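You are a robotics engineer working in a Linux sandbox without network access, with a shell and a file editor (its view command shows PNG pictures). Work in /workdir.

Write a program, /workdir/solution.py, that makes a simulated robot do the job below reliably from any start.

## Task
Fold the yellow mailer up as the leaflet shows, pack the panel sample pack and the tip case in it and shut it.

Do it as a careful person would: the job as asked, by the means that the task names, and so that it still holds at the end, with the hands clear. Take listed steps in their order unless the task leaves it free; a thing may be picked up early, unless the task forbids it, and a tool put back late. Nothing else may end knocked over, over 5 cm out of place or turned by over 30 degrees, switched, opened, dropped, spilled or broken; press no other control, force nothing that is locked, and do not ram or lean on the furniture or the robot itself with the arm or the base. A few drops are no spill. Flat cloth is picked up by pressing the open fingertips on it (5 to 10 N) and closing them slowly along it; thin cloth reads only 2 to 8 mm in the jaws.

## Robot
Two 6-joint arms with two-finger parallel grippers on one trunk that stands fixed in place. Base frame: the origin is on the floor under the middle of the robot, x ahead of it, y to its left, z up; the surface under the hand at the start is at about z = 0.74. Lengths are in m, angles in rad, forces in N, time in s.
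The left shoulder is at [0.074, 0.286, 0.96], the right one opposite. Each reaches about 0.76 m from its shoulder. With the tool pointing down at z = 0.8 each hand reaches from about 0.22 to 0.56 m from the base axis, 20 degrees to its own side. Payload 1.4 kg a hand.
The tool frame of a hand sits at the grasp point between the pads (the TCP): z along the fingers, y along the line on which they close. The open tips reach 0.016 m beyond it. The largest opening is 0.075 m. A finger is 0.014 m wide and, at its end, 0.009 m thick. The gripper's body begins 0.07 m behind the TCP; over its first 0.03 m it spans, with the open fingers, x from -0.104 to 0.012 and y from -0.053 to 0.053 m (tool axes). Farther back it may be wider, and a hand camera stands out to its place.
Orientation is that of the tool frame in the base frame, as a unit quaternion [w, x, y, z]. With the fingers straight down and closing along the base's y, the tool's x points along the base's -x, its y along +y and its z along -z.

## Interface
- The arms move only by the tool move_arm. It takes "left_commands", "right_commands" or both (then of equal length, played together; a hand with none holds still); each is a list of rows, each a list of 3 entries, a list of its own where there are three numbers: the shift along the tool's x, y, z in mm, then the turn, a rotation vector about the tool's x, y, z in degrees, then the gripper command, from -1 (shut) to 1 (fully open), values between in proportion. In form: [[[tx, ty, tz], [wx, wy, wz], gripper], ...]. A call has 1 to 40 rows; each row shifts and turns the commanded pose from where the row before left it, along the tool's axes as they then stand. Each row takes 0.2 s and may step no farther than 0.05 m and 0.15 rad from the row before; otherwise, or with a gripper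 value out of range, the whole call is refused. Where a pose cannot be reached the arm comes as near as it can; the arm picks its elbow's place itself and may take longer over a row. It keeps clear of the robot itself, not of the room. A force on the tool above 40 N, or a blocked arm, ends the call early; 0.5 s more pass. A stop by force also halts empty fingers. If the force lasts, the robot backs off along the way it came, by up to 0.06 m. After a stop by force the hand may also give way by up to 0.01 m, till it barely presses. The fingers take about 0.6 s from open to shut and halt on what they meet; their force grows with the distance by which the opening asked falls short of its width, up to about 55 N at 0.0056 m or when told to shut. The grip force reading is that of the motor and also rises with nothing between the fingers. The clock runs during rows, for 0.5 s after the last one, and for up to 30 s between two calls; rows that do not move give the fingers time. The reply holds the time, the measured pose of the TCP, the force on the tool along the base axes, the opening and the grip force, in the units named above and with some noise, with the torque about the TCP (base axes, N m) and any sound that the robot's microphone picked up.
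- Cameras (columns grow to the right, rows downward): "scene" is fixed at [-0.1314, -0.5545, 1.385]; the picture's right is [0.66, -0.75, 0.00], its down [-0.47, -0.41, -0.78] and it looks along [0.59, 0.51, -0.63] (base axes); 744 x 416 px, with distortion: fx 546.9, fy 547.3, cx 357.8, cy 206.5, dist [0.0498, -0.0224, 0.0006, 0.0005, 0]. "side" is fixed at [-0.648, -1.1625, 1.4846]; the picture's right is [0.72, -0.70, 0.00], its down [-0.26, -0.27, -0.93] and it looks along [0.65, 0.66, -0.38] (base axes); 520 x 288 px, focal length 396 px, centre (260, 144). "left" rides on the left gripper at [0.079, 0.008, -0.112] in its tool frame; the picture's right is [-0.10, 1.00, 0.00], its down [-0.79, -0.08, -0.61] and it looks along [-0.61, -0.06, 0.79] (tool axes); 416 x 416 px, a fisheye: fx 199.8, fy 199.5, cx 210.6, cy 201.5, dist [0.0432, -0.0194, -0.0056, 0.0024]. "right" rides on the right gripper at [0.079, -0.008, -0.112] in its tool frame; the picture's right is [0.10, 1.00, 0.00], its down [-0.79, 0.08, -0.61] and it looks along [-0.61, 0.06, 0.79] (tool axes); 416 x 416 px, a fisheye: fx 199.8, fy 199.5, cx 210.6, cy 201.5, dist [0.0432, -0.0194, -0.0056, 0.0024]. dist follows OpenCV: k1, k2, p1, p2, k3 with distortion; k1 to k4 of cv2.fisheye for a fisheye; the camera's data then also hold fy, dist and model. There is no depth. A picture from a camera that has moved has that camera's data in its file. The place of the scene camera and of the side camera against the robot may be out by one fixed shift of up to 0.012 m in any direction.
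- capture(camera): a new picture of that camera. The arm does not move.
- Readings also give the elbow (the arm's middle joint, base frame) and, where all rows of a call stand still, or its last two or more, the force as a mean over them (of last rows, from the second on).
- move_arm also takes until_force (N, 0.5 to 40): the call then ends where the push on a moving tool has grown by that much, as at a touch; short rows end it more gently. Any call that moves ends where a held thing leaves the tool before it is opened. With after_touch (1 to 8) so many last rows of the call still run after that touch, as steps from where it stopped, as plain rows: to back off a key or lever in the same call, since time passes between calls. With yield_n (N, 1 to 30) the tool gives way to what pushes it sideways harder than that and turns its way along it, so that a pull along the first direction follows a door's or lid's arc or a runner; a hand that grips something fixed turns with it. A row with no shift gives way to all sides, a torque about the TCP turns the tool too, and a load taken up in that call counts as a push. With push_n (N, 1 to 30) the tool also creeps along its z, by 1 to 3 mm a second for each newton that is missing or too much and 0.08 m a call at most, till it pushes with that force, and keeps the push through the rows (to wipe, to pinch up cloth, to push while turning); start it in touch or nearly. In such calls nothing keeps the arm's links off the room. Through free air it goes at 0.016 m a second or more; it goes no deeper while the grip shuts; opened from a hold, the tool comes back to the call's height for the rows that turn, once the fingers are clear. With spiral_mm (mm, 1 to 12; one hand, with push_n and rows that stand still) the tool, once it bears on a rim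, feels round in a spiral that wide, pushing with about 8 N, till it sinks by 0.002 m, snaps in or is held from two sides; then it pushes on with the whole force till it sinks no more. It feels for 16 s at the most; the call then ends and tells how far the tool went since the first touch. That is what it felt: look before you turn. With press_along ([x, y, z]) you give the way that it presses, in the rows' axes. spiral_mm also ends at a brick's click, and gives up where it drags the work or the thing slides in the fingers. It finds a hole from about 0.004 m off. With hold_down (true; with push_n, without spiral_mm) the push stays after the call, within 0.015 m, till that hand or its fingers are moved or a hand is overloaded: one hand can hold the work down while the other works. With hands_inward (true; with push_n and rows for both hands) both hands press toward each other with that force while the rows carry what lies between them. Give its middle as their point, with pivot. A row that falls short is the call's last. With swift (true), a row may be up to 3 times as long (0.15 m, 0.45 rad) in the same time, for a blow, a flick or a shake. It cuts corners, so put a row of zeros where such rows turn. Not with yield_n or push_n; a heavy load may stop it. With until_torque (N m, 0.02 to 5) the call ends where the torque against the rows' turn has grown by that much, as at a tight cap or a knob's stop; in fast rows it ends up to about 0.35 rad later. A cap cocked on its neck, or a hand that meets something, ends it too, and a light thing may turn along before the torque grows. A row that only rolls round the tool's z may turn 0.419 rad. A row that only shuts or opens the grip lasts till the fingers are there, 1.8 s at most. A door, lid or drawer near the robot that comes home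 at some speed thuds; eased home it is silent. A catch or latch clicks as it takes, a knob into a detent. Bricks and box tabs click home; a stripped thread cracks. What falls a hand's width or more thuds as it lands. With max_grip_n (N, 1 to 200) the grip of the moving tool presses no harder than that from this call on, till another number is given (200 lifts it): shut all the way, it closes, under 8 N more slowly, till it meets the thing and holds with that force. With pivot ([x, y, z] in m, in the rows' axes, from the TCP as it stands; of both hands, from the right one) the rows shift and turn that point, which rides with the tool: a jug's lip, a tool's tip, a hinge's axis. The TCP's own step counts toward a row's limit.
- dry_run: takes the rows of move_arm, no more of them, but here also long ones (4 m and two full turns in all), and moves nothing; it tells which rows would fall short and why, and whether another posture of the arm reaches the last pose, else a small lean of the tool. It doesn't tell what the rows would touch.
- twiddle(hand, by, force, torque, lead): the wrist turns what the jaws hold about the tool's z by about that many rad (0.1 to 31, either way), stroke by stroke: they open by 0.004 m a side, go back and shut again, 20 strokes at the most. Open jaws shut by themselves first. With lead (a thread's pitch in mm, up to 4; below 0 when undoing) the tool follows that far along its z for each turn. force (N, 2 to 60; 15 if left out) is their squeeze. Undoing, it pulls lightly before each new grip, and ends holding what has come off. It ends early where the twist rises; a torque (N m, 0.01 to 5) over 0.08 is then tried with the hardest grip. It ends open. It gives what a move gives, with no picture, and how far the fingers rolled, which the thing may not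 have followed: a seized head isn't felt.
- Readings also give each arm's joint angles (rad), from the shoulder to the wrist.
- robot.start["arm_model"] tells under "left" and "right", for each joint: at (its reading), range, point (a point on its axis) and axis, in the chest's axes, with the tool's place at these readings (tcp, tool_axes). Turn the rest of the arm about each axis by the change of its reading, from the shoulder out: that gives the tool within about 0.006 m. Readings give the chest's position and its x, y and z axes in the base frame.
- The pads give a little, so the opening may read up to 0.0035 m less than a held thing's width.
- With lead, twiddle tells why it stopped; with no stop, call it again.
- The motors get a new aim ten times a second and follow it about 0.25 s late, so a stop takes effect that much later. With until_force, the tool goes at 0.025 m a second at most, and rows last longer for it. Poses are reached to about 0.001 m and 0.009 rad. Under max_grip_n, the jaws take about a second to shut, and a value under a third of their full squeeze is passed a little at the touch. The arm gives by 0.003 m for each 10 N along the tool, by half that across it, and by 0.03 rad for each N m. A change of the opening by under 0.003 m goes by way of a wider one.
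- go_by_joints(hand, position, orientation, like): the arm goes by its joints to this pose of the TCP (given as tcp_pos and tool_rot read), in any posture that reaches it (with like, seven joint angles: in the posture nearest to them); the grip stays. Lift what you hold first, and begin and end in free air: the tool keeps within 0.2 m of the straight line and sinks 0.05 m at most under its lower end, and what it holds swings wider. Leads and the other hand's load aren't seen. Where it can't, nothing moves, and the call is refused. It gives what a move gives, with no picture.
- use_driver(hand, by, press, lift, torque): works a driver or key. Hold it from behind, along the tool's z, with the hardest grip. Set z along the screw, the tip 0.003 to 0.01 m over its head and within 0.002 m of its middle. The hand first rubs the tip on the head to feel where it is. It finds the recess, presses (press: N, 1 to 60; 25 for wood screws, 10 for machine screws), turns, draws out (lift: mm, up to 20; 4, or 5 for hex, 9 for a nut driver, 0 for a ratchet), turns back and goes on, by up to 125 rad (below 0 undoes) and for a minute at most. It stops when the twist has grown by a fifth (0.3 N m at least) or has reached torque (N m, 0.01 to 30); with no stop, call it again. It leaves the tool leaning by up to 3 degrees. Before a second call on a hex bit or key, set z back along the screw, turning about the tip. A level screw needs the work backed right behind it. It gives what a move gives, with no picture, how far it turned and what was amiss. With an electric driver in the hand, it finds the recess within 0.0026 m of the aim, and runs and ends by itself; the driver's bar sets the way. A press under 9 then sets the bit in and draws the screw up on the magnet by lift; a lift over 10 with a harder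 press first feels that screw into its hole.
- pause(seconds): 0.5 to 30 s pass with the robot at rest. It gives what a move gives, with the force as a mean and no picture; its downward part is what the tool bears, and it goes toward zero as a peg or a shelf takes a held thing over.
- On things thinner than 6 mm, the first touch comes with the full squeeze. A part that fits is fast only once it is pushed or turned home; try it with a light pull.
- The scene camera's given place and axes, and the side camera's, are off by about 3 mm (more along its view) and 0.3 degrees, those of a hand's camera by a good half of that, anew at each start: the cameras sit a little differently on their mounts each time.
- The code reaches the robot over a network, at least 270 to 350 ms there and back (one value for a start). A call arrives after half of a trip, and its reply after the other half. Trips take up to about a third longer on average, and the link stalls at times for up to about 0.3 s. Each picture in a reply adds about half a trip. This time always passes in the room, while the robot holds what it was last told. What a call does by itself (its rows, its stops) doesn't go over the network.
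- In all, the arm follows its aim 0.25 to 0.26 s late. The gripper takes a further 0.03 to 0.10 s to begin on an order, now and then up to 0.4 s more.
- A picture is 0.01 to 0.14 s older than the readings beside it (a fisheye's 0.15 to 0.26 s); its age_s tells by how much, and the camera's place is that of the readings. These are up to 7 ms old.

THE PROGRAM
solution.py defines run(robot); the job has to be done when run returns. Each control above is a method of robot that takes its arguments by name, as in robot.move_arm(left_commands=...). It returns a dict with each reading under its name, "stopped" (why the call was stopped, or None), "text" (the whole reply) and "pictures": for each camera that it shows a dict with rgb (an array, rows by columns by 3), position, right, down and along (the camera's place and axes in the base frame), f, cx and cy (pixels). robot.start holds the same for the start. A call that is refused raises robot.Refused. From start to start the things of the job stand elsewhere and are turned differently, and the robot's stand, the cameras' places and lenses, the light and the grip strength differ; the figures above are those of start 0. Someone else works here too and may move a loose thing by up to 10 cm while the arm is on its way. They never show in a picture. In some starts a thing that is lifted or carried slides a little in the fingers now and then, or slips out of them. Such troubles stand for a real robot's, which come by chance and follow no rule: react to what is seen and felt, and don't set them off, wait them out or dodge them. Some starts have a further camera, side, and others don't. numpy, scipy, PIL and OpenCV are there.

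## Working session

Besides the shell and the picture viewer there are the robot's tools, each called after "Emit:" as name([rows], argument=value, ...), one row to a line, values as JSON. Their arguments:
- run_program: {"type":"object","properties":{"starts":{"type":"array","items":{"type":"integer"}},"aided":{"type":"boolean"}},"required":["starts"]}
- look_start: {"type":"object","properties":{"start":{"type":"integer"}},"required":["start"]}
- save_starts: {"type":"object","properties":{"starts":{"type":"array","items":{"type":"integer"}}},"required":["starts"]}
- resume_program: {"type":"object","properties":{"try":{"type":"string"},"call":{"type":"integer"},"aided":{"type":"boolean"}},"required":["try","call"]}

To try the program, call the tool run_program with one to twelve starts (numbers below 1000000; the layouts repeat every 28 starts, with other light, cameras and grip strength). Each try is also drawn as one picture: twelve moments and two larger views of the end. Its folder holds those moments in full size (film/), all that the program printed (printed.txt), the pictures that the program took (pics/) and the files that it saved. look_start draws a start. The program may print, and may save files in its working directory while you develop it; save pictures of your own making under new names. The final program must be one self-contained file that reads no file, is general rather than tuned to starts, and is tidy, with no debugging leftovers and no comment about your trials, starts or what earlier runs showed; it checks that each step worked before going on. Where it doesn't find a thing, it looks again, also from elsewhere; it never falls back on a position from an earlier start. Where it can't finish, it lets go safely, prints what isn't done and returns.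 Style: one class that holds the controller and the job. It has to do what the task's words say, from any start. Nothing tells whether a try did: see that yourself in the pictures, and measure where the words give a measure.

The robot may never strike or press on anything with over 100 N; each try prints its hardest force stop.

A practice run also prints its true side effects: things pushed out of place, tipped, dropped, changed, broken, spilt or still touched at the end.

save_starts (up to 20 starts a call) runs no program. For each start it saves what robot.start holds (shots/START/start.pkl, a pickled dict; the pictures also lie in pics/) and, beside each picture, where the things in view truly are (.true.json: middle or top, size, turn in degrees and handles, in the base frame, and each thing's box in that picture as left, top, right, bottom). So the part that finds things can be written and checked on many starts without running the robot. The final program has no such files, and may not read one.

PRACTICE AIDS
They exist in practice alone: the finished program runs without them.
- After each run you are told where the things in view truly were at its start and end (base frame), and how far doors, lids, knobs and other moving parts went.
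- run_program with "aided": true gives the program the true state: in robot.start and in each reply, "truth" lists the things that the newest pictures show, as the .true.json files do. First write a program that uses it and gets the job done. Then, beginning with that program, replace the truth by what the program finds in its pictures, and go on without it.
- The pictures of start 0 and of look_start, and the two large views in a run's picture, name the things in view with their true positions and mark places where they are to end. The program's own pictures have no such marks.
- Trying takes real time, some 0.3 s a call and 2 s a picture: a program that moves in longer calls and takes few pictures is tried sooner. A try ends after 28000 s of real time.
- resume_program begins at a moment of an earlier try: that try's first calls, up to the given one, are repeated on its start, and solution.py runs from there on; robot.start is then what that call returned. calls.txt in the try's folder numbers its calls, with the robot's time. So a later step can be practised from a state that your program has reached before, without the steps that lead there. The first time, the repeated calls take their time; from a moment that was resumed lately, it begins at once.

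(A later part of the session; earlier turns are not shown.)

```bash
cd /workdir; cat src/e_plan.py
```

```text
    # ------------------------------------------------------------------ the table and what is on it

    def bare_table(self, shot):
        """Pixels of the even surface that surrounds the flat blank."""
        shade = np.log(cv2.GaussianBlur(shot["rgb"], (0, 0), 1.0) + 8)
        ring = (self.edge_point + 20 * self.edge_normal)[self.edge_cut]
        seeds = self.project(shot, apply(self.view(shot, self.state), ring[self.panel_at(ring) < 0]))
        seeds = seeds[~self.lookup(shot["hidden"] | shot["card"], seeds)]
        if len(seeds) < 30:
            return np.zeros(shot["card"].shape, bool)
        self.table_colour.setdefault(shot["side"], np.median(self.lookup(shot["rgb"], seeds), 0))
        shade -= np.median(self.lookup(shade, seeds), 0)
        bright = shade.mean(2)
        slope = np.hypot(cv2.Sobel(bright, -1, 1, 0), cv2.Sobel(bright, -1, 0, 1)) / 8
        even = (np.abs(bright) < .4) & (np.abs(shade - bright[..., None]).max(2) < .05) & (slope < .022) & ~shot["hidden"]
        labels = ndimage.label(ndimage.binary_opening(even, np.ones((3, 3))))[0]
        votes = np.bincount(self.lookup(labels * (np.abs(bright) < .15), seeds), minlength=labels.max() + 1)
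        votes[0] = 0
        return ndimage.binary_dilation(votes[labels] > .12 * votes.max(), iterations=2)

    def cells(self):
        """The points of the table that a map's cells stand for."""
        return lattice(*(np.arange(size) for size in MAP_SIZE), 0)[:, :, 0].swapaxes(0, 1) * MAP_STEP + (*MAP_CORNER, self.state[BOX][2])

    def map_table(self, shots):
        """Find the table's extent, the walls around it and the clutter on it."""
        cells = self.cells()
        bare, looks = np.zeros((2, *cells.shape[:2]))
        for shot in shots:
            camera = self.camera(shot)
            steep = camera[2, 3] - cells[..., 2] > .42 * np.linalg.norm(cells - camera[:3, 3], axis=-1)
            pixels = self.project(shot, apply(inverse(camera), cells))
            bare += self.lookup(self.bare_table(shot), pixels) & steep
            looks += ~self.lookup(shot["hidden"], pixels) & steep
        free = bare > .3 * looks
        blank = self.panel_at(apply(inverse(self.box()), cells)) >= 0
        own = ndimage.binary_dilation(blank, iterations=3) | (self.item_room(cells) < 22)
        labels = ndimage.label(ndimage.binary_opening(free | own, iterations=2))[0]
        free &= labels == np.bincount(labels[own]).argmax()
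        hull = cv2.convexHull(cv2.findNonZero((ndimage.binary_opening(free, iterations=2) | blank).astype("u1")))
        table = cv2.fillConvexPoly(np.zeros(free.shape, "u1"), hull, 1) > 0
        corners = cv2.approxPolyDP(hull, 3, True)[:, 0] * MAP_STEP + MAP_CORNER
        self.walls = []
        for a, b in zip(corners, np.roll(corners, -1, 0)):
            normal = np.array([b[1] - a[1], a[0] - b[0]]) / np.linalg.norm(b - a)
            normal *= np.sign(normal @ (a - corners.mean(0)))
            if np.linalg.norm(b - a) > 150 and all(normal @ (a - arm["points"][0, :2]) > 60 for arm in self.arms.values()):
                self.walls.append((normal, normal @ a + WALL_GAP * (normal[1] > .5)))
        signed = lambda mask: (ndimage.distance_transform_edt(mask) - ndimage.distance_transform_edt(~mask)) * MAP_STEP
        shaded = (cells[..., 0] < BEAM + 63) & (np.abs(cells[..., 1]) < 460)
        blocked = ndimage.binary_opening(ndimage.binary_erosion(table, iterations=3) & ~free & ~own & ~shaded, np.ones((2, 2)))
        self.support, self.clutter = signed(table), signed(~self.unbitten(blocked, own))

    @staticmethod
    def unbitten(blocked, own):
        """Large things have straight edges also where the blank lies against or under them."""
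        labels, count = ndimage.label(blocked)
        for thing in (labels == label for label in range(1, count + 1)):
            if thing.sum() > 500:
                hull = cv2.fillConvexPoly(np.zeros(thing.shape, "u1"), cv2.convexHull(cv2.findNonZero(thing.astype("u1"))), 1)
                blocked = blocked | (hull > 0) & own & ndimage.binary_dilation(thing, iterations=14)
        return blocked

    def mapped(self, layer, points):
        return self.lookup(layer, (points[..., :2] - MAP_CORNER) / MAP_STEP)

    @staticmethod
    def least(layer, places, points):
        """The least value of a map under points that ride with a thing, for each of its places (x, y, z, yaw)."""
        shifts, turns = (places[:, :2] - MAP_CORNER) @ (1, 1j), np.exp(1j * np.radians(places[:, 3]))
        spots = np.outer(turns.astype("c8"), (points[:, :2] @ (1, 1j) / MAP_STEP).astype("c8"))
        spots += shifts[:, None] / MAP_STEP
        spots = spots.view("f4").reshape(*spots.shape, 2)
        return cv2.remap(layer.astype("f4"), spots, None, cv2.INTER_LINEAR, borderMode=cv2.BORDER_REPLICATE).min(1)

    def room(self, points):
        """Free space round points: to the walls, and to clutter, which is taken to be the higher the larger it is."""
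        gap = self.mapped(self.clutter, points)
        gap = np.maximum(gap, points[..., 2] - self.state[BOX][2] - 50 + 2 * np.minimum(gap, 0))
        for normal, offset in self.walls:
            gap = np.minimum(gap, offset - points[..., 0] * normal[0] - points[..., 1] * normal[1])
        return gap

    def beam_room(self, places, points=((-112, -54), (112, -54))):
        """How far points of the box, by default the ends of its upright front wall, stay from the robot's beam."""
        return self.least(self.cells()[..., 0] - BEAM, places, np.array(points))

    def item_room(self, points, skip=None):
        gap = np.full(points.shape[:-1], 300.0)
        for name, pose in self.items.items():
            if name != skip and name not in self.packed:
                beyond = np.abs(apply(inverse(pose), points)) - np.array(self.sizes[name]) * (.5, .5, 1)
                gap = np.minimum(gap, np.linalg.norm(np.maximum(beyond, 0), axis=-1) + np.minimum(beyond[..., :2].max(-1), 0))
        return gap

    def ease(self, side, poses):
        """How far (about mm) each pose is from the arm's limits, the robot's own body and the room."""
        if poses.size > 16 * 2000:
            parts = np.array_split(poses.reshape(-1, 4, 4), poses.size // 16 // 2000 + 1)
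            return np.concatenate([self.ease(side, part) for part in parts]).reshape(poses.shape[:-2])
        angles, elbow, wrist = self.linkage(side, poses)
        joints, (low, high) = self.postures(side, poses, angles), self.arms[side]["range"].T
        ease = np.array(2 * np.degrees(np.minimum(np.minimum(joints - low, high - joints).min(-1) - .05, (angles[..., 2] - .3) / 2)))
        near, parts = ease > -14, self.hand_parts(side, 50)
        points = np.vstack([parts[1][4:], parts[3][4:]] + [(part + part[np.arange(8) ^ 4])[:4] / 2 for part in parts[4:]] + parts[4:])
        points, elbow, wrist, foot = apply(poses[near], points), elbow[near], wrist[near], self.arms[side]["points"][0]
        x, y, z = np.moveaxis(points, -1, 0)
        body = np.minimum(np.maximum(x - 175, z - 857), np.maximum(np.sqrt((x - foot[0]) ** 2 + (y - foot[1]) ** 2) - 70, z - 1080)).min(-1)
        mast = np.linalg.norm(np.linspace(elbow[:, :2], wrist[:, :2], 7), axis=-1).min(0) - 130
        room = np.minimum(self.room(points).min(-1) - 12, np.minimum(self.room(wrist), self.room(elbow)) - 70)
        ease[near] = np.minimum.reduce([ease[near], body, mast, 3 * (z.min(-1) - self.state[BOX][2] - 8), room])
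        return ease[()]

    def footprint(self, every=4):
        frames = self.panel_frames(self.state)
        return np.vstack([self.folded(frames, self.edge_owner[::every], self.edge_point[::every]),
                          self.folded(frames, self.face_owner[::every], self.face_point[::every])])

    def hand_room(self, side, poses, opening, *skip):
        """Least distance from a hand at each of the poses to the card, the items and the other hand."""
        parts = self.hand_parts(-side, self.opening[-side])
        cloud = [apply(self.true_pose(-side), np.vstack(parts + [part.mean(0) for part in parts]))]
        if "mailer" in skip:
            cloud[0] += 1e3
        else:
            cloud.append(apply(self.box(), self.footprint(1)))
        block = lattice(np.linspace(-.5, .5, 7), (-.5, 0, .5), (.3, 1)).reshape(-1, 3)
        held = self.holding.get(side, (None,))[0]
        cloud += [apply(pose, block * self.sizes[name]) for name, pose in self.items.items() if name not in (*skip, held)]
        x, y, z = np.moveaxis((np.vstack(cloud) - poses[..., None, :3, 3]) @ poses[..., :3, :3], -1, 0)
        up = np.clip((TIP - z) / 84, 0, 1)
        gaps = [np.maximum.reduce([low - x, x - high, np.abs(y) - half, back - z, z - ahead]) for low, high, half, back, ahead in (
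            (-7 - 78 * up, 7 + 5 * up, opening / 2 + 9 + 14 * up, -68, TIP), (-104, 12, 53, -100, -68),
            (-76, -12, 32, -215, -100), (-20, 96, 22, -138, -105), *[(-56, 56, 24, -15, 35)] * (held in ITEMS))]
        return np.minimum(np.minimum.reduce(gaps).min(-1), self.arm_room(side, poses))

    def arm_room(self, side, poses):
        """Least distance from an arm at each of the poses to the other arm, both taken as rows of balls."""
        def balls(side, poses):
            _, elbow, wrist = self.linkage(side, poses)
            knuckle = wrist - 60 * poses[..., :3, 2]
            hand = apply(poses, [(-44, 0, -150), (-75, 0, -90), (-20, 0, -90), (70, 0, -120)])
            return np.concatenate([np.linspace(elbow, knuckle, 5, axis=-2), wrist[..., None, :], hand], -2)

        between = balls(side, poses)[..., None, :] - balls(-side, self.true_pose(-side))
        return np.linalg.norm(between, axis=-1).min((-1, -2)) - 95

    @staticmethod
    def step_poses(step, side):
        return [(side * hand, tool((side * x, y, z), 90 + side * (facing - 90), (side * lean[0], lean[1])))
                for hand, (x, y, z), facing, lean in STEPS[step]]

    def step_points(self, step, side, every=4):
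        """Points of the box frame that the card and the fingertips need in a step."""
        tips = [apply(pose, (0, 0, TIP)) for _, pose in self.step_poses(step, side)]
        return np.vstack([self.footprint(every)] + tips + [lattice((-214, 214), (110, 165), 20).reshape(-1, 3)] * (step == "book"))

    def fitness(self, step, side, places, load=None):
        """How much room a step has with the box at each of the places (x, y, z, yaw), and what that costs.

        A load is the name of an item to be packed and the grip by which it is taken.
        """
        boxes, cells, points = planar(*places.T), self.cells(), self.step_points(step, side)
        floor = lattice((-75, 75), (-40, 85 if step == "book" else 45), 0).reshape(-1, 3)
        room = np.minimum.reduce([self.least(self.room(cells), places, points) - 6, self.least(self.support, places, floor) + 8,
                                  self.beam_room(places, points) + 12])
        if load:
            pose = self.items[load[0]] @ load[1]
            arm = np.vstack([apply(pose, np.vstack(self.hand_parts(side, 60))), np.linspace(*self.linkage(side, pose)[1:], 12)])
            room = np.minimum.reduce([room, self.least(self.distances(arm), places, points).clip(0, 90) / 2 - 20,
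                                      self.berths(side, *load, boxes)[1].max(0)])
        if step in ("pack", "tuck"):
            room = np.minimum(room, np.max([self.grip_room(hand, ("wall", hand, 1), boxes) for hand in HAND], 0) - 12)
        for hand, pose in self.step_poses(step, side):
            hopeful = room > (-40 if len(places) > 1 else -1e3)
            room[hopeful] = np.minimum(room[hopeful], self.ease(hand, boxes[hopeful] @ pose))
            room[~hopeful] -= 15
        crowding = np.clip(20 - self.least(self.item_room(cells), places, points), 0, 22)
        setbacks = sum(np.hypot(np.linalg.norm(places[:, :2] - place[:2], axis=1), 2 * wrap(places[:, 3] - place[3])) < 25
                       for place in self.setbacks[1:])
        return room, 3 * np.maximum(22 - room, 0) + 25 * np.maximum(6 - room, 0) + 3 * crowding + 45 * setbacks

    def better_side(self, step):
        """The hand that has more room for a step, with the box at its best place."""
        places = lattice(np.arange(260, 440, 15), np.arange(-260, 200, 20), self.state[BOX][2], np.arange(-150, -25, 10)).reshape(-1, 4)
        return max(HAND, key=lambda side: min(self.fitness(step, side, places)[0].max(), 15) + side)

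    def route(self, side, grip, judge):
        """The cheapest way to slide the box by a grip to a place for which `judge` gives a low cost: its cost and its places."""
        def tolls(places):
            ease = self.ease(side, planar(*places.T) @ hold)
            toll = 2 + np.maximum(8 - ease, 0) - self.least(-hazard, places, points)
            for clearance in (partial(self.least, room, points=points), partial(self.beam_room, points=tall)):
                toll += 30 * np.maximum(min(clearance(start[None])[0], 3 + 8 * self.tried["blocked"]) - 2 - clearance(places), 0)
            return toll + 1e4 * (ease < lowest)

        def ends(places):
            return judge(places) + 25 * np.maximum(-self.ease(side, raised(planar(*places.T) @ hold @ frame(place=(0, 0, -55)), 25)), 0)

        start, hold, cells, points = self.state[BOX], self.grip_poses(*grip)[-1], self.cells(), self.footprint()
        tall = np.vstack([points[points[:, 2] > 48], lattice((-112, 112), -54 * (grip[0] == "front"), 0).reshape(-1, 3) * (grip[0] != "low front")])
        room, lowest = self.room(cells), min(2, self.ease(side, self.box() @ hold) - .1)
        hazard = 1.5 * np.maximum(14 - room, 0) + .3 * np.maximum(12 - self.item_room(cells), 0) + .1 * np.maximum(120 - cells[..., 0], 0)
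        axes = [np.arange(start[0] % 15 + 210, 520, 15), np.arange(start[1] % 20 - 440, 240, 20), start[3] % 10 + np.arange(-270, 90, 10)]
        places = lattice(axes[0], axes[1], start[2], axes[2])[:, :, 0]
        node = np.unravel_index(np.linalg.norm(np.concatenate([places[..., :2] - start[:2], wrap(places[..., 3:] - start[3])], -1), axis=-1).argmin(), places.shape[:3])
        open_ = self.ease(side, planar(*np.moveaxis(places, -1, 0)) @ hold) >= lowest
        open_[node] = True
        toll, end = np.full((2, *open_.shape), np.inf)
        toll[open_], end[open_] = tolls(places[open_]), ends(places[open_])
        total = end
        for _ in range(50):
            total = np.minimum(end, ndimage.minimum_filter(total + toll, 3, mode=("nearest", "nearest", "wrap")))
        way, cost = [], total[node]
        while total[node] < end[node] and len(way) < 50:
            around = (node + lattice(*[(0, -1, 1)] * 3).reshape(-1, 3)) % open_.shape
            around = around[np.abs(around - node)[:, :2].max(1) < 2]
            node = tuple(around[(total + toll)[tuple(around.T)].argmin()])
            way.append(places[node])
        nearby = places[node] + lattice(np.arange(-12, 13, 4), np.arange(-15, 16, 5), 0, np.arange(-6, 7, 3)).reshape(-1, 4)
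        gains = end[node] + toll[node] * bool(way) - ends(nearby) - tolls(nearby)
        return (cost - gains.max(), way[:-1] + [nearby[gains.argmax()]]) if gains.max() > 0 else (cost, way)

    # ------------------------------------------------------------------ finding things

    def item_colours(self, shot, name, light):
        """Pixels in the colour of an item's case, and how much each pixel looks like its white label (-1 to 1), in more or less light."""
        red, green, blue = (shot["rgb"] / self.table_colour[shot["side"]]).transpose(2, 0, 1)
        reddish = (red > 1.4 * green + .05) & (green - blue < .3 * (red - blue))
        case = reddish if name == "tip case" else (np.maximum(red, green) < .75 * light ** .7) & ~reddish
        return case & ~shot["hidden"], np.clip((blue / light - 1.15) / .35, -1, 1) * ~shot["hidden"]

    def find_item(self, shot, name, near=None):
        """Score, pose and size of an item that lies on the table (near a pose, if given): by its label, or else by its outline."""
        camera, table, (length, width, height) = self.camera(shot), self.state[BOX][2], ITEMS[name]
        sample = lambda image, poses, points: self.lookup(image, 4 * self.project(shot, apply(poses, points)) + 1.5)
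        facing = lambda poses, points, normals: (apply(poses, points) * (normals @ np.swapaxes(poses[:, :3, :3], 1, 2))).sum(-1) < 0
        along = np.linspace(-.8, .8, 7)
        rim = np.vstack([lattice(along, (-1, 1), 0).reshape(-1, 3), lattice((-1, 1), along[::2], 0).reshape(-1, 3)])
        edges = np.vstack([rim + UP, rim - UP, lattice((-1, 1), (-1, 1), 0).reshape(-1, 3)])

        def by_label(size, places):
            poses, outward = inverse(camera) @ planar(*places.T), np.trunc(rim)
            border, flanks = (rim * (.425, .35, 0) + UP) * size, (rim + UP) * size / 2
            crisp = sum(sample(fine[1], poses, border - gap * outward) - sample(fine[1], poses, border + gap * outward) for gap in (1.5, 3.5))
            seen = facing(poses, flanks, outward)
            return .8 * crisp.mean(1) / 4 + .2 * (sample(fine[0], poses, flanks) * seen).sum(1) / np.maximum(seen.sum(1), 1)

        def by_outline(size, places):
            poses, points, outward = inverse(camera) @ planar(*places.T), (edges + UP) * size / 2, np.trunc(edges)
            one = np.eye(3)[np.abs(outward).argmax(1)] * outward
            contour = facing(poses, points, one) ^ facing(poses, points, outward - one)
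            steps = sum(sample(fine[0], poses, points - 1.8 * outward) - sample(fine[0], poses, points + gap * outward) for gap in (2, 5))
            return .8 * (steps * contour).sum(1) / contour.sum(1) / 4

        cells = lattice(np.arange(150, 900, 7), np.arange(-600, 600, 7), table).reshape(-1, 3)
        cells = cells[(self.mapped(self.support, cells) > -20) & (camera[2, 3] - table > .35 * np.linalg.norm(cells - camera[:3, 3], axis=1))]
        if near is not None:
            cells = cells[np.linalg.norm(cells - near[:3, 3], axis=1) < 150]
        cells, found = cells[self.mapped(self.clutter, cells) > -30], []
        for score, size, light in ([(by_label, (length, width, height), light) for light in (1, .72, .52)]
                                   + [(by_outline, size, 1) for size in ((length, width, height), (length, height, width))]):
            if any(best > (.62 if score is by_label else .5) for best, _, _, how in found if how is by_label):
                break
            case, white = self.item_colours(shot, name, light)
            fine = [cv2.resize(image.astype("f4"), None, fx=4, fy=4) for image in (2 * case - 1, white)]
            if score is by_label:
                likely = ndimage.binary_dilation(case, iterations=30) & (cv2.blur(white, (3, 3)) > 0) & (cv2.blur(white, (61, 61)) < .6)
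            else:
                likely = ndimage.binary_dilation(ndimage.binary_opening(case, np.ones((3, 3))), iterations=3)
            middles = cells[self.lookup(likely, self.project(shot, apply(inverse(camera), cells + UP * height)))]
            if len(middles):
                places = (np.c_[middles, 0 * middles[:, 0]][:, None] + lattice(0, 0, 0, np.arange(0, 180, 12)).reshape(-1, 4)).reshape(-1, 4)
                place, best = self.refine(partial(score, size), places, np.array([7.0, 7, 0, 12]))
                found.append((best, planar(*place), size, score))
        return max((sight[:3] for sight in found if sight[0] > .5), key=lambda sight: sight[0], default=None)

    @staticmethod
    def viewpoints():
        return [(side, tool((x, y, 985), facing, lean)) for side, x, y, facing, lean in (
            (-1, 310, 70, 130, (-3, 4)), (-1, 335, 10, 205, (-8, 3)), (-1, 390, -70, 165, (-17, 14)),
            (1, 380, -310, 165, (-5, 1)), (1, 335, -240, 205, (-5, -2)), (1, 310, -180, 130, (-3, 4)))]

    def survey(self):
        """Look over the table from high up, find the blank, and map what is around it."""
        shots = []
        for side, pose in self.viewpoints():
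            self.park(-side)
            self.travel(side, pose, 75)
            shots.append(self.snap(side))
        self.forget()
        found = [self.search(shot, 340, 180) for shot in shots]
        order = np.argsort([-score for _, score in found])
        if found[order[0]][1] < .3:
            raise Mishap("the mailer is not in sight")
        self.state = found[order[0]][0]
        for index in order:
            self.fit(shots[index], self.search(shots[index], 75, 10)[0])
        self.map_table(shots)
        return shots, next(shot for shot, (_, score) in zip(shots, found) if score > .7 * found[order[0]][1])

    def note_items(self, shots):
        for name in set(ITEMS) - set(self.items) - self.packed:
            places = [None] + [self.box()] * bool(self.locked)
            found = [sight for sight in (self.find_item(shot, name, near) for shot in shots for near in places) if sight]
            if found:
                _, self.items[name], self.sizes[name] = max(found, key=lambda sight: sight[0])

    def calibrate(self):
        """Look at the blank from many sides and heights, to learn how each arm truly stands."""
        shots = []
        for side in (1, -1):
            self.park(-side)
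            for swing, lean, height, aside in ((0, (0, 0), 160, 0), (-80, (0, 0), 110, 0), (80, (0, 0), 110, 0), (70, (0, 25), 80, 40),
                                               (0, (25, 0), 80, 40), (-70, (0, -25), 80, -40), (-90, (35, 0), 70, 0)):
                pose, room = self.vantage(side, height, [swing], lean, aside)
                if room > 10:
                    with contextlib.suppress(Mishap):
                        self.travel(side, pose)
                    shots.append(self.snap(side))
                    self.fit(shots[-1], self.search(shots[-1], 25, 0)[0])
        return shots
```

```bash
cd /workdir; cat src/f_hold.py
```

```text
    # ------------------------------------------------------------------ holding and moving the box

    def note(self, *what):
        pass

    def look(self, side, touched=()):
        return self.match(self.snap(side), touched)

    def watch(self, side, angles=(), shift=3, yaw=2.5):
        """Look again after a touch that has left creases at about these angles: name -> (angle, spread)."""
        for name in self.loose_creases():
            self.loosen(FOLD + INDEX[name], 1.5 if self.angle(name) > 15 else .4)
        for name, (angle, spread) in dict(angles).items():
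            self.expect(name, angle, spread)
        self.box_may_have_moved(shift, yaw)
        if self.look(side, list(angles)) > .16:
            raise Mishap("the mailer does not look as it should")

    def vantage(self, side, height, swings=(0,), lean=(0, 0), aside=0, over=None):
        """A pose in reach that is nearly over the box, or over a point of the table, and the room that it has."""
        middle = (apply(self.box(), (0, 40 if self.angle("back") < 30 else 0, 0)) if over is None else over) + UP * height
        bearing = np.degrees(np.arctan2(*(self.arms[side]["points"][0] - middle)[1::-1]))
        shifts = lattice(np.arange(-100, 201, 20), np.arange(-100, 101, 20), 0).reshape(-1, 3)
        poses = np.vstack([planar(*middle, bearing) @ planar(*shifts.T, 0) @ tool((0, aside, 0), swing, lean) for swing in swings])
        rooms = np.minimum(self.ease(side, poses), self.hand_room(side, poses, 75) - 15)
        best = np.argmax(4 * np.minimum(rooms, 25) - np.tile(np.linalg.norm(shifts, axis=1), len(swings)))
        return poses[best], rooms[best]

    def overlook(self, first=1):
        """With both hands free, see from high up how the box stands, and search the table for it if need be."""
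        for side in HAND:
            self.let_go(side)
        for side, pose in [(first, None), (-first, None), *self.viewpoints()]:
            view, room = self.vantage(side, 215, (0, 45, -45)) if pose is None else (pose, 1)
            if room < 0:
                continue
            self.park(-side)
            self.travel(side, view, 75)
            shot, known = self.snap(side), (self.state.copy(), self.cov.copy())
            if pose is not None:
                self.state = self.search(shot, 340, 180)[0]
            self.box_may_have_moved(5, 3)
            for name in self.loose_creases():
                self.loosen(FOLD + INDEX[name], 4 if self.angle(name) > 15 else 1)
            if self.match(shot, self.loose_creases()) < .08 and shot["card"][self.outline(shot, self.state)].sum() > 1500:
                return
            self.state, self.cov = known
        raise Mishap("the mailer is not in sight")

    def approach(self, side, pose, opening, *creases):
        """Go to a pose near the box, and make sure from there that the box, and these creases, still stand as they did."""
        before = self.box()
        self.travel(side, pose, opening)
        self.watch(side, {name: (self.angle(name), 5) for name in creases}, 1.5, 1)
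        if self.apart(before, self.box()) > 30:
            raise Mishap("the mailer has moved")

    def posed(self, angles):
        """The panels' frames with some creases at other angles."""
        state = self.state.copy()
        for name, angle in angles.items():
            state[FOLD + INDEX[name]] = angle
        return self.panel_frames(state)

    def pin(self, side, place, lean, force):
        """Press the card onto the table with shut fingertips, and keep pressing."""
        self.let_go(side)
        pose = lambda height: self.at((side * place[0], place[1], height), 90 - 90 * side, (side * lean[0], lean[1]))
        self.approach(side, pose(70), 0)
        near = pose(CARD + 5 + np.hypot(*lean) / 7)
        self.move(side, near, step=15)
        self.settle(side, near)
        self.holding[side] = "pin", side
        self.press_down(side, force)
        self.note("pinned", side)

    def clasp(self, side, grip, thinnest=.9, thickest=7):
        """Shut the jaws, and check that they hold card."""
        self.stay(side, 4, 0, max_grip_n=200)
        self.holding[side] = grip
        self.note(grip[0], side)
        if not thinnest < self.width(side) < thickest:
            raise Mishap(f"the {HAND[side]} hand missed the {grip[0]}")

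    def grip_poses(self, kind, end, outward=1):
        """Poses in the box frame by which a hand comes to hold one end of the box, with its camera outward (1) or inward (-1)."""
        if kind == "wall":
            y, lean = (-15, 40) if self.angle("tuck") > 30 else (-8, 33)
            return [tool((85 * end, y, z), -90, (0, -lean)) for z in (85, 35)]
        if kind == "upright front":
            start, last = (tool((38 * end, -54 - 24 / np.tan(np.radians(angle)), 24), 90 - 90 * end, (27 * end, angle - 90))
                           for angle in (np.clip(self.angle("front"), 70, 90), 84))
            return [start @ frame(place=(0, 0, -75)), start, last]
        upright = tool(((56 - 6 * outward) * end, -54, 20), 90 - 90 * end * outward)
        return [frame(place=(0, -27, z)) @ upright for z in (68, -12)] + [leaning(LOW * (kind == "low front")) @ upright]

    def grip_room(self, side, grip, boxes):
        """How well a grip can be taken with the box at each of the poses."""
        return np.min([self.ease(side, boxes @ pose) for pose in self.grip_poses(*grip)], 0)

    def take(self, side, kind, end=None, outward=1):
        """Have the hand hold the box, by one of its grips."""
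        grip = kind, side if end is None else end, outward
        if self.holding.get(side) != grip:
            if kind not in ("ear", "lid") and self.grip_room(side, grip, self.box()) < -12:
                raise Mishap(f"the {kind} is out of the {HAND[side]} hand's reach")
            self.let_go(side)
            if "front" in kind or -side not in self.holding:
                self.park(-side)
            {"front": self.grip_front, "low front": self.grip_front, "upright front": self.grip_astride, "wall": self.grip_astride,
             "ear": self.grip_back_ear, "lid": self.grip_lid}[kind](side, grip)

    def let_go(self, side, angles=()):
        """Open the jaws and draw the hand clear of what it holds."""
        if self.holding.get(side, (None,))[0] in ITEMS and self.holds(side):
            self.rise(side, 110)
            self.travel(side, raised(self.holding[side][1], 50))
            return self.set_down(side, raised(self.holding[side][1], 1), 60, 16)
        kind = self.holding.pop(side, (None,))[0]
        if kind in ITEMS:
            self.items.pop(kind, None)
            self.last_seen[kind] = np.r_[self.true_pose(side)[:2, 3], self.state[BOX][2]]
            self.stay(side, 3, 75, max_grip_n=200)
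        elif kind == "front":
            self.rebase(side)
            pose, out = self.true_pose(side), -self.box()[:3, 1]
            self.move(side, (pose, 12), (frame(place=out * 6) @ pose, 40), (frame(place=out * 22) @ pose, 72), step=6)
            angles = {"front": (48, 11), **dict(angles)}
        elif kind not in (None, "pin"):
            self.stay(side, 3, 34)
        if kind:
            self.rebase(side)
            clear = self.true_pose(side) @ frame(place=(0, 0, -50 if kind in ("lid", "wall") else -62))
            self.move(side, clear, raised(clear, {"lid": 60, "wall": 30}.get(kind, 20)), step=15)
            self.watch(side, angles)

    def grip_front(self, side, grip):
        """Take the half raised front wall from above; it comes into line with the jaws as they close and rise with its edge."""
        def astride(angle, slack):
            cos, sin = polar(angle)
            depth = min(58.4 * (polar(start)[1] + max(sin - polar(max(start, 58))[1], 0)) - 6, 40)
            span = (depth * cos + CARD) / sin
            shift = leaning(lean * (angle - start) / (90 - start)) @ frame(place=(0, span / 2 - 58.4 * cos, 58.4 * sin - depth - 20))
            return self.box() @ shift @ self.grip_poses("front", *grip[1:])[-1], min(span + slack, 75)

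        start, lean = min(self.angle("front"), 85), LOW * (grip[0] == "low front")
        self.approach(side, raised(astride(start, 24)[0], 80), astride(start, 24)[1], "front")
        start = min(self.angle("front"), 85)
        self.move(side, astride(start, 24))
        self.settle(side, astride(start, 24)[0], 2)
        self.move(side, astride(start, 10), astride(start, 2))
        self.move(side, *[astride(angle, -1) for angle in np.linspace(start, 90, 13)], astride(90, 0), astride(90, 0), max_grip_n=12)
        self.note("astride", side)
        self.stay(side, 2, 9)
        self.move(side, self.box() @ self.grip_poses(*grip)[-1], step=4)
        self.clasp(side, grip)
        self.watch(side, {"front": (90 - lean, 4)}, 6)

    def grip_astride(self, side, grip):
        """Take a finished side wall, or the creased front wall, from above."""
        self.approach(side, self.box() @ self.grip_poses(*grip)[0], 36)
        goals = [self.box() @ pose for pose in self.grip_poses(*grip)]
        self.move(side, *goals)
        self.settle(side, goals[-1], 1.2)
        if grip[0] == "wall":
            return self.clasp(side, grip, 4, 14)
        self.clasp(side, grip)
        self.watch(side, {"front": (84, 3)})

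    def grip_back_ear(self, side, grip):
        """Take a back ear, bring the back wall upright by it and press the box down."""
        def astride(angle):
            ear = self.posed({"back": angle, "back ear" + END[side]: 90})[INDEX["back ear" + END[side]]]
            return self.at(apply(ear, (side * 117, 84, CARD / 2)), -90, (0, 47 - angle))

        self.approach(side, raised(astride(self.angle("back")) @ frame(place=(0, 0, -50)), 30), 32)
        start = self.angle("back")
        self.move(side, astride(start) @ frame(place=(0, 0, -50)), astride(start))
        self.settle(side, astride(start), 1.5)
        self.clasp(side, grip)
        self.move(side, *[raised(astride(angle), 2) for angle in np.linspace(start, 85, 3)], step=6)
        self.press_down(side, 6)
        self.watch(side, {"back": (87, 3), "back ear" + END[side]: (90, 2)})
        self.trim_back(side)

    def trim_back(self, side):
        """Have the back wall a little short of upright, where a side flap can pass the lid and go in."""
        for _ in range(3):
            self.note("trim", side)
            if 85 < self.angle("back") < 89.3:
                return
            hinge = self.box() @ frame(place=(0, 54, 0))
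            self.rebase(side)
            turned = hinge @ frame(turn((np.radians(86.5 - self.angle("back")), 0, 0))) @ inverse(hinge)
            self.move(side, raised(turned @ self.true_pose(side), 3))
            self.press_down(side, 6)
            self.watch(side, {"back": (87, 2.5)})

    def at_lid(self, side, out, up, inward, lean):
        """Pose of a hand that comes from the side, with its jaws across the lid's plane."""
        lid = self.panel_frames(self.state)[INDEX["lid"]] @ frame(turn((-np.pi / 2, 0, 0)), (0, 113.1, CARD / 2))
        return self.box() @ lid @ tool((side * out, -inward, up), 90 - 90 * side, (side * lean, 0))

    def grip_lid(self, side, grip):
        """Take the upright lid from the side, over its flat wing."""
        self.approach(side, self.at_lid(side, 120, 125, 0, 62), 36)
        self.move(side, self.at_lid(side, 112, 110, 0, 62), self.at_lid(side, 100, 68, 0, 66), self.at_lid(side, 64, 50, 0, 66))
        self.settle(side, self.at_lid(side, 64, 50, 0, 66), 1.5)
        self.clasp(side, grip)

    def carry(self, side, way):
        """Slide the box, which the hand holds, through places (x, y, z, yaw). If it catches, it forces the jaws open."""
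        self.park(-side)
        self.rebase(side)
        hold, places, width = inverse(self.box()) @ self.true_pose(side), np.vstack([self.state[BOX], *way]), self.width(side)
        places[:, 3] = np.unwrap(places[:, 3], period=360)
        places[1:-1] = (places[:-2] + 2 * places[1:-1] + places[2:]) / 4
        goals = [raised(planar(*place), 4) @ hold for place in places] + [planar(*places[-1]) @ hold]
        for first in range(0, len(goals), 3):
            self.move(side, *goals[first:first + 3], step=12)
            if self.width(side) > width + 3:
                self.tried["blocked"] += 1
                self.move(side, *goals[first:first + 2][::-1], planar(*places[max(first - 1, 0)]) @ hold, step=12)
                self.placed(side, hold)
                raise Mishap("the mailer has caught on something")
        self.placed(side, hold)

    def placed(self, side, hold, angles=()):
        """Take the box's place from the hand that holds it, and check it in a picture."""
        self.set_box(self.true_pose(side) @ inverse(hold))
        self.watch(side, angles, 4)
        self.note("placed", side)
        if self.width(side) < .9:
            raise Mishap("the mailer has slipped out")

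    def grips(self):
        """The ways in which the box can be moved as it is now: hand and grip."""
        held = [grip[0] for grip in self.holding.values()]
        if self.locked:
            return [(side, ("wall", side, 1)) for side in self.locked if self.lid_slope() > 70]
        if self.angle("front") > 65 and "front" not in held:
            return [(side, ("upright front", side, 1)) for side in HAND]
        kind = "front" if "front" in held or self.beam_room(self.state[BOX][None])[0] > -2 else "low front"
        return [(side, (kind, end, outward)) for side in HAND for end in HAND for outward in (1, -1)]

    def bring(self, step, side, favourite=None, load=None):
        """Slide the box to where there is room for a step, if need be by one grip after another and with items put aside."""
        def judge(places):
            away = np.abs(wrap(places[:, 3] + 90))
            costs = 3000 + 10 * away
            if (away < 66).any():
                costs[away < 66] = self.fitness(step, side, places[away < 66], load)[1]
            return costs

        def uncovered(hand, grip, places):
            ease = self.ease(hand, planar(*places.T) @ self.grip_poses("front", *grip[1:])[-1])
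            return 40 * np.maximum(12 - self.beam_room(places), 0) + 40 * np.maximum(6 - ease, 0)

        carried = 0
        for _ in range(9):
            if self.tried["search"] < 3:
                self.tried["search"] += not self.find_items()
            cost = judge(self.state[BOX][None])[0]
            plans = [(cost + 25 - 50 * carried, 0, (), [])]
            usable = [(hand, grip) for hand, grip in self.grips() if self.holding.get(hand) == grip or self.grip_room(hand, grip, self.box()) > 0]
            for hand, grip in usable * int(cost > 30):
                price, way = self.route(hand, grip, partial(uncovered, hand, grip) if grip[0] == "low front" else judge)
                plans += [(price + 25 * (self.holding.get(hand) != grip) + 25 * (hand != favourite), hand, grip, way)] * bool(way)
            price, hand, grip, way = min(plans)
            if cost > 330 and self.grips() and (not usable or usable[0][1][0] == "low front" and price > 400):
                self.shove()
                continue
            needed = [apply(planar(*place), self.footprint(1)) for place in way[2:]]
            needed = np.vstack(needed + [apply(planar(*[self.state[BOX], *way][-1]), self.step_points(step, side, 1))])
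            busy = self.distances(np.vstack([needed, apply(self.box(), self.footprint(1))]))
            awkward = [name for name in self.items if self.item_room(needed, *set(ITEMS) - {name}).min() < 5
                       or step == "book" and not self.moves[name] and self.best_grip(name, True, "mailer")[0] < 3 < self.best_grip(name, False)[0]]
            if step != "pack" and any(self.stage(name, busy) for name in awkward):
                continue
            if not way:
                break
            self.take(hand, *grip)
            self.carry(hand, way)
            if grip[0] == "low front":
                self.holding[hand] = "front", *grip[1:]
                self.turn_front(hand, 90)
            else:
                carried += 1
        self.note("room %s %.0f %s" % (step, self.fitness(step, side, self.state[BOX][None], load)[0][0], self.state[BOX].round()))

    def turn_front(self, side, *angles):
        """Turn the front wall, which the hand holds, through some angles."""
        self.rebase(side)
        flat = leaning(self.angle("front")) @ inverse(self.box()) @ self.true_pose(side)
        stops = np.r_[self.angle("front"), angles]
        self.move(side, *[self.box() @ leaning(-angle) @ flat for angle in np.linspace(stops[:-1], stops[1:], 7).T.ravel()], step=4)
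        self.watch(side, {"front": (angles[-1], 4)}, 5)

    def shove(self):
        """Push the box toward a place where its front wall can be raised, or where it can be taken hold of."""
        def merit(boxes):
            places = np.c_[boxes[:, :3, 3], heading(boxes)]
            if self.angle("front") < 31:
                reach = self.levers(boxes, [30])[1].max(0)
            else:
                grips = [(hand, (grip[0].replace("low ", ""), *grip[1:])) for hand, grip in self.grips()]
                reach = np.minimum(np.max([self.grip_room(*grip, boxes) for grip in grips], 0), self.beam_room(places) + 10)
            return 4 * np.minimum(reach, 20) + 3 * np.minimum(self.least(self.room(self.cells()), places, self.footprint()), 5)

        for side in HAND:
            self.let_go(side)
        if self.locked:
            rim, middle, gyration, height = (self.edge_owner == 0) & ~self.edge_cut & (self.edge_normal[:, 1] < -.5), 10, 60, 15
        else:
            lying = self.folded(self.panel_frames(self.state), self.edge_owner, self.edge_point)[:, 2] < 5
            rim, middle, gyration, height = lying & self.edge_cut & (self.panel_at(self.edge_point + 25 * self.edge_normal) < 0), 55, 120, 0
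        side = self.nudge(self.box(), self.edge_point[rim][::2], self.edge_normal[rim][::2], (0, middle, CARD / 2), gyration, merit, height)
        self.box_may_have_moved(25, 8)
        self.overlook(side)

    def nudge(self, pose, points, normals, middle, gyration, merit, height=0):
        """Push a thing along the table, at that point of its rim which brings it nearest to a pose of high merit."""
        goals = pose @ planar(*lattice(np.arange(-120, 121, 20), np.arange(-120, 121, 20), 0, np.arange(-45, 46, 15)).reshape(-1, 4).T)
        pushes, arms = -50 * normals, points - middle
        spins = np.cross(arms, pushes)[:, 2] / (gyration ** 2 + (arms ** 2).sum(1))
        ends = pose @ planar(*(points + pushes).T, np.degrees(spins)) @ planar(*(-points).T, 0)
        marks = [(gyration, 0, 0), (-gyration, 0, 0)]
        far = np.linalg.norm(apply(ends, marks)[:, None] - apply(goals, marks), axis=-1).mean(-1)
        values, plans = (merit(goals) - far).max(1) + merit(ends) / 10, []
        points, ways = apply(pose, points * (1, 1, 0)), -normals @ pose[:3, :3].T
        for side in HAND:
            strokes, costs = [], []
            for point, way, value in zip(points, ways, values):
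                bearing = np.degrees(np.arctan2(*(self.arms[side]["points"][0] - point)[1::-1]))
                shifts = np.array([frame(place=way * along + UP * up) for along, up in ((-20 - height, 60), (-20 - height, 7), (46, 7))])
                for lean in [size * way[:2] for size in (7, 18)] + [size * polar(bearing) for size in (25, 42) if height]:
                    strokes += [shifts @ tool(point, facing, lean) for facing in bearing + np.arange(-100, 101, 25)]
                    costs += [np.linalg.norm(lean) / 10 - value] * 9
            strokes = np.array(strokes)
            rooms = self.ease(side, strokes).min(1)
            costs = np.array(costs) - np.minimum(rooms, 15) / 3
            fit = (index for index in np.argsort(costs) if rooms[index] > 2 and self.hand_room(side, strokes[index, 1], 0) > 3)
            plans += [(costs[index], side, strokes[index]) for index in islice(fit, 1)]
        if not plans:
            raise Mishap("no place to push at is in reach")
        _, side, (above, start, end) = min(plans)
        self.park(-side)
        self.travel(side, above, 0)
        self.move(side, start)
        self.settle(side, start)
        self.push(side, 7, 3)
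        shift = frame(place=end[:3, 3] - start[:3, 3])
        self.play(side, [(blend(self.command[side], shift @ self.command[side], k / 14), 0) for k in range(1, 15)],
                  push_n=3, press_along=self.downward(side))
        self.note("nudged", side)
        self.rise(side, 60)
        return side
```

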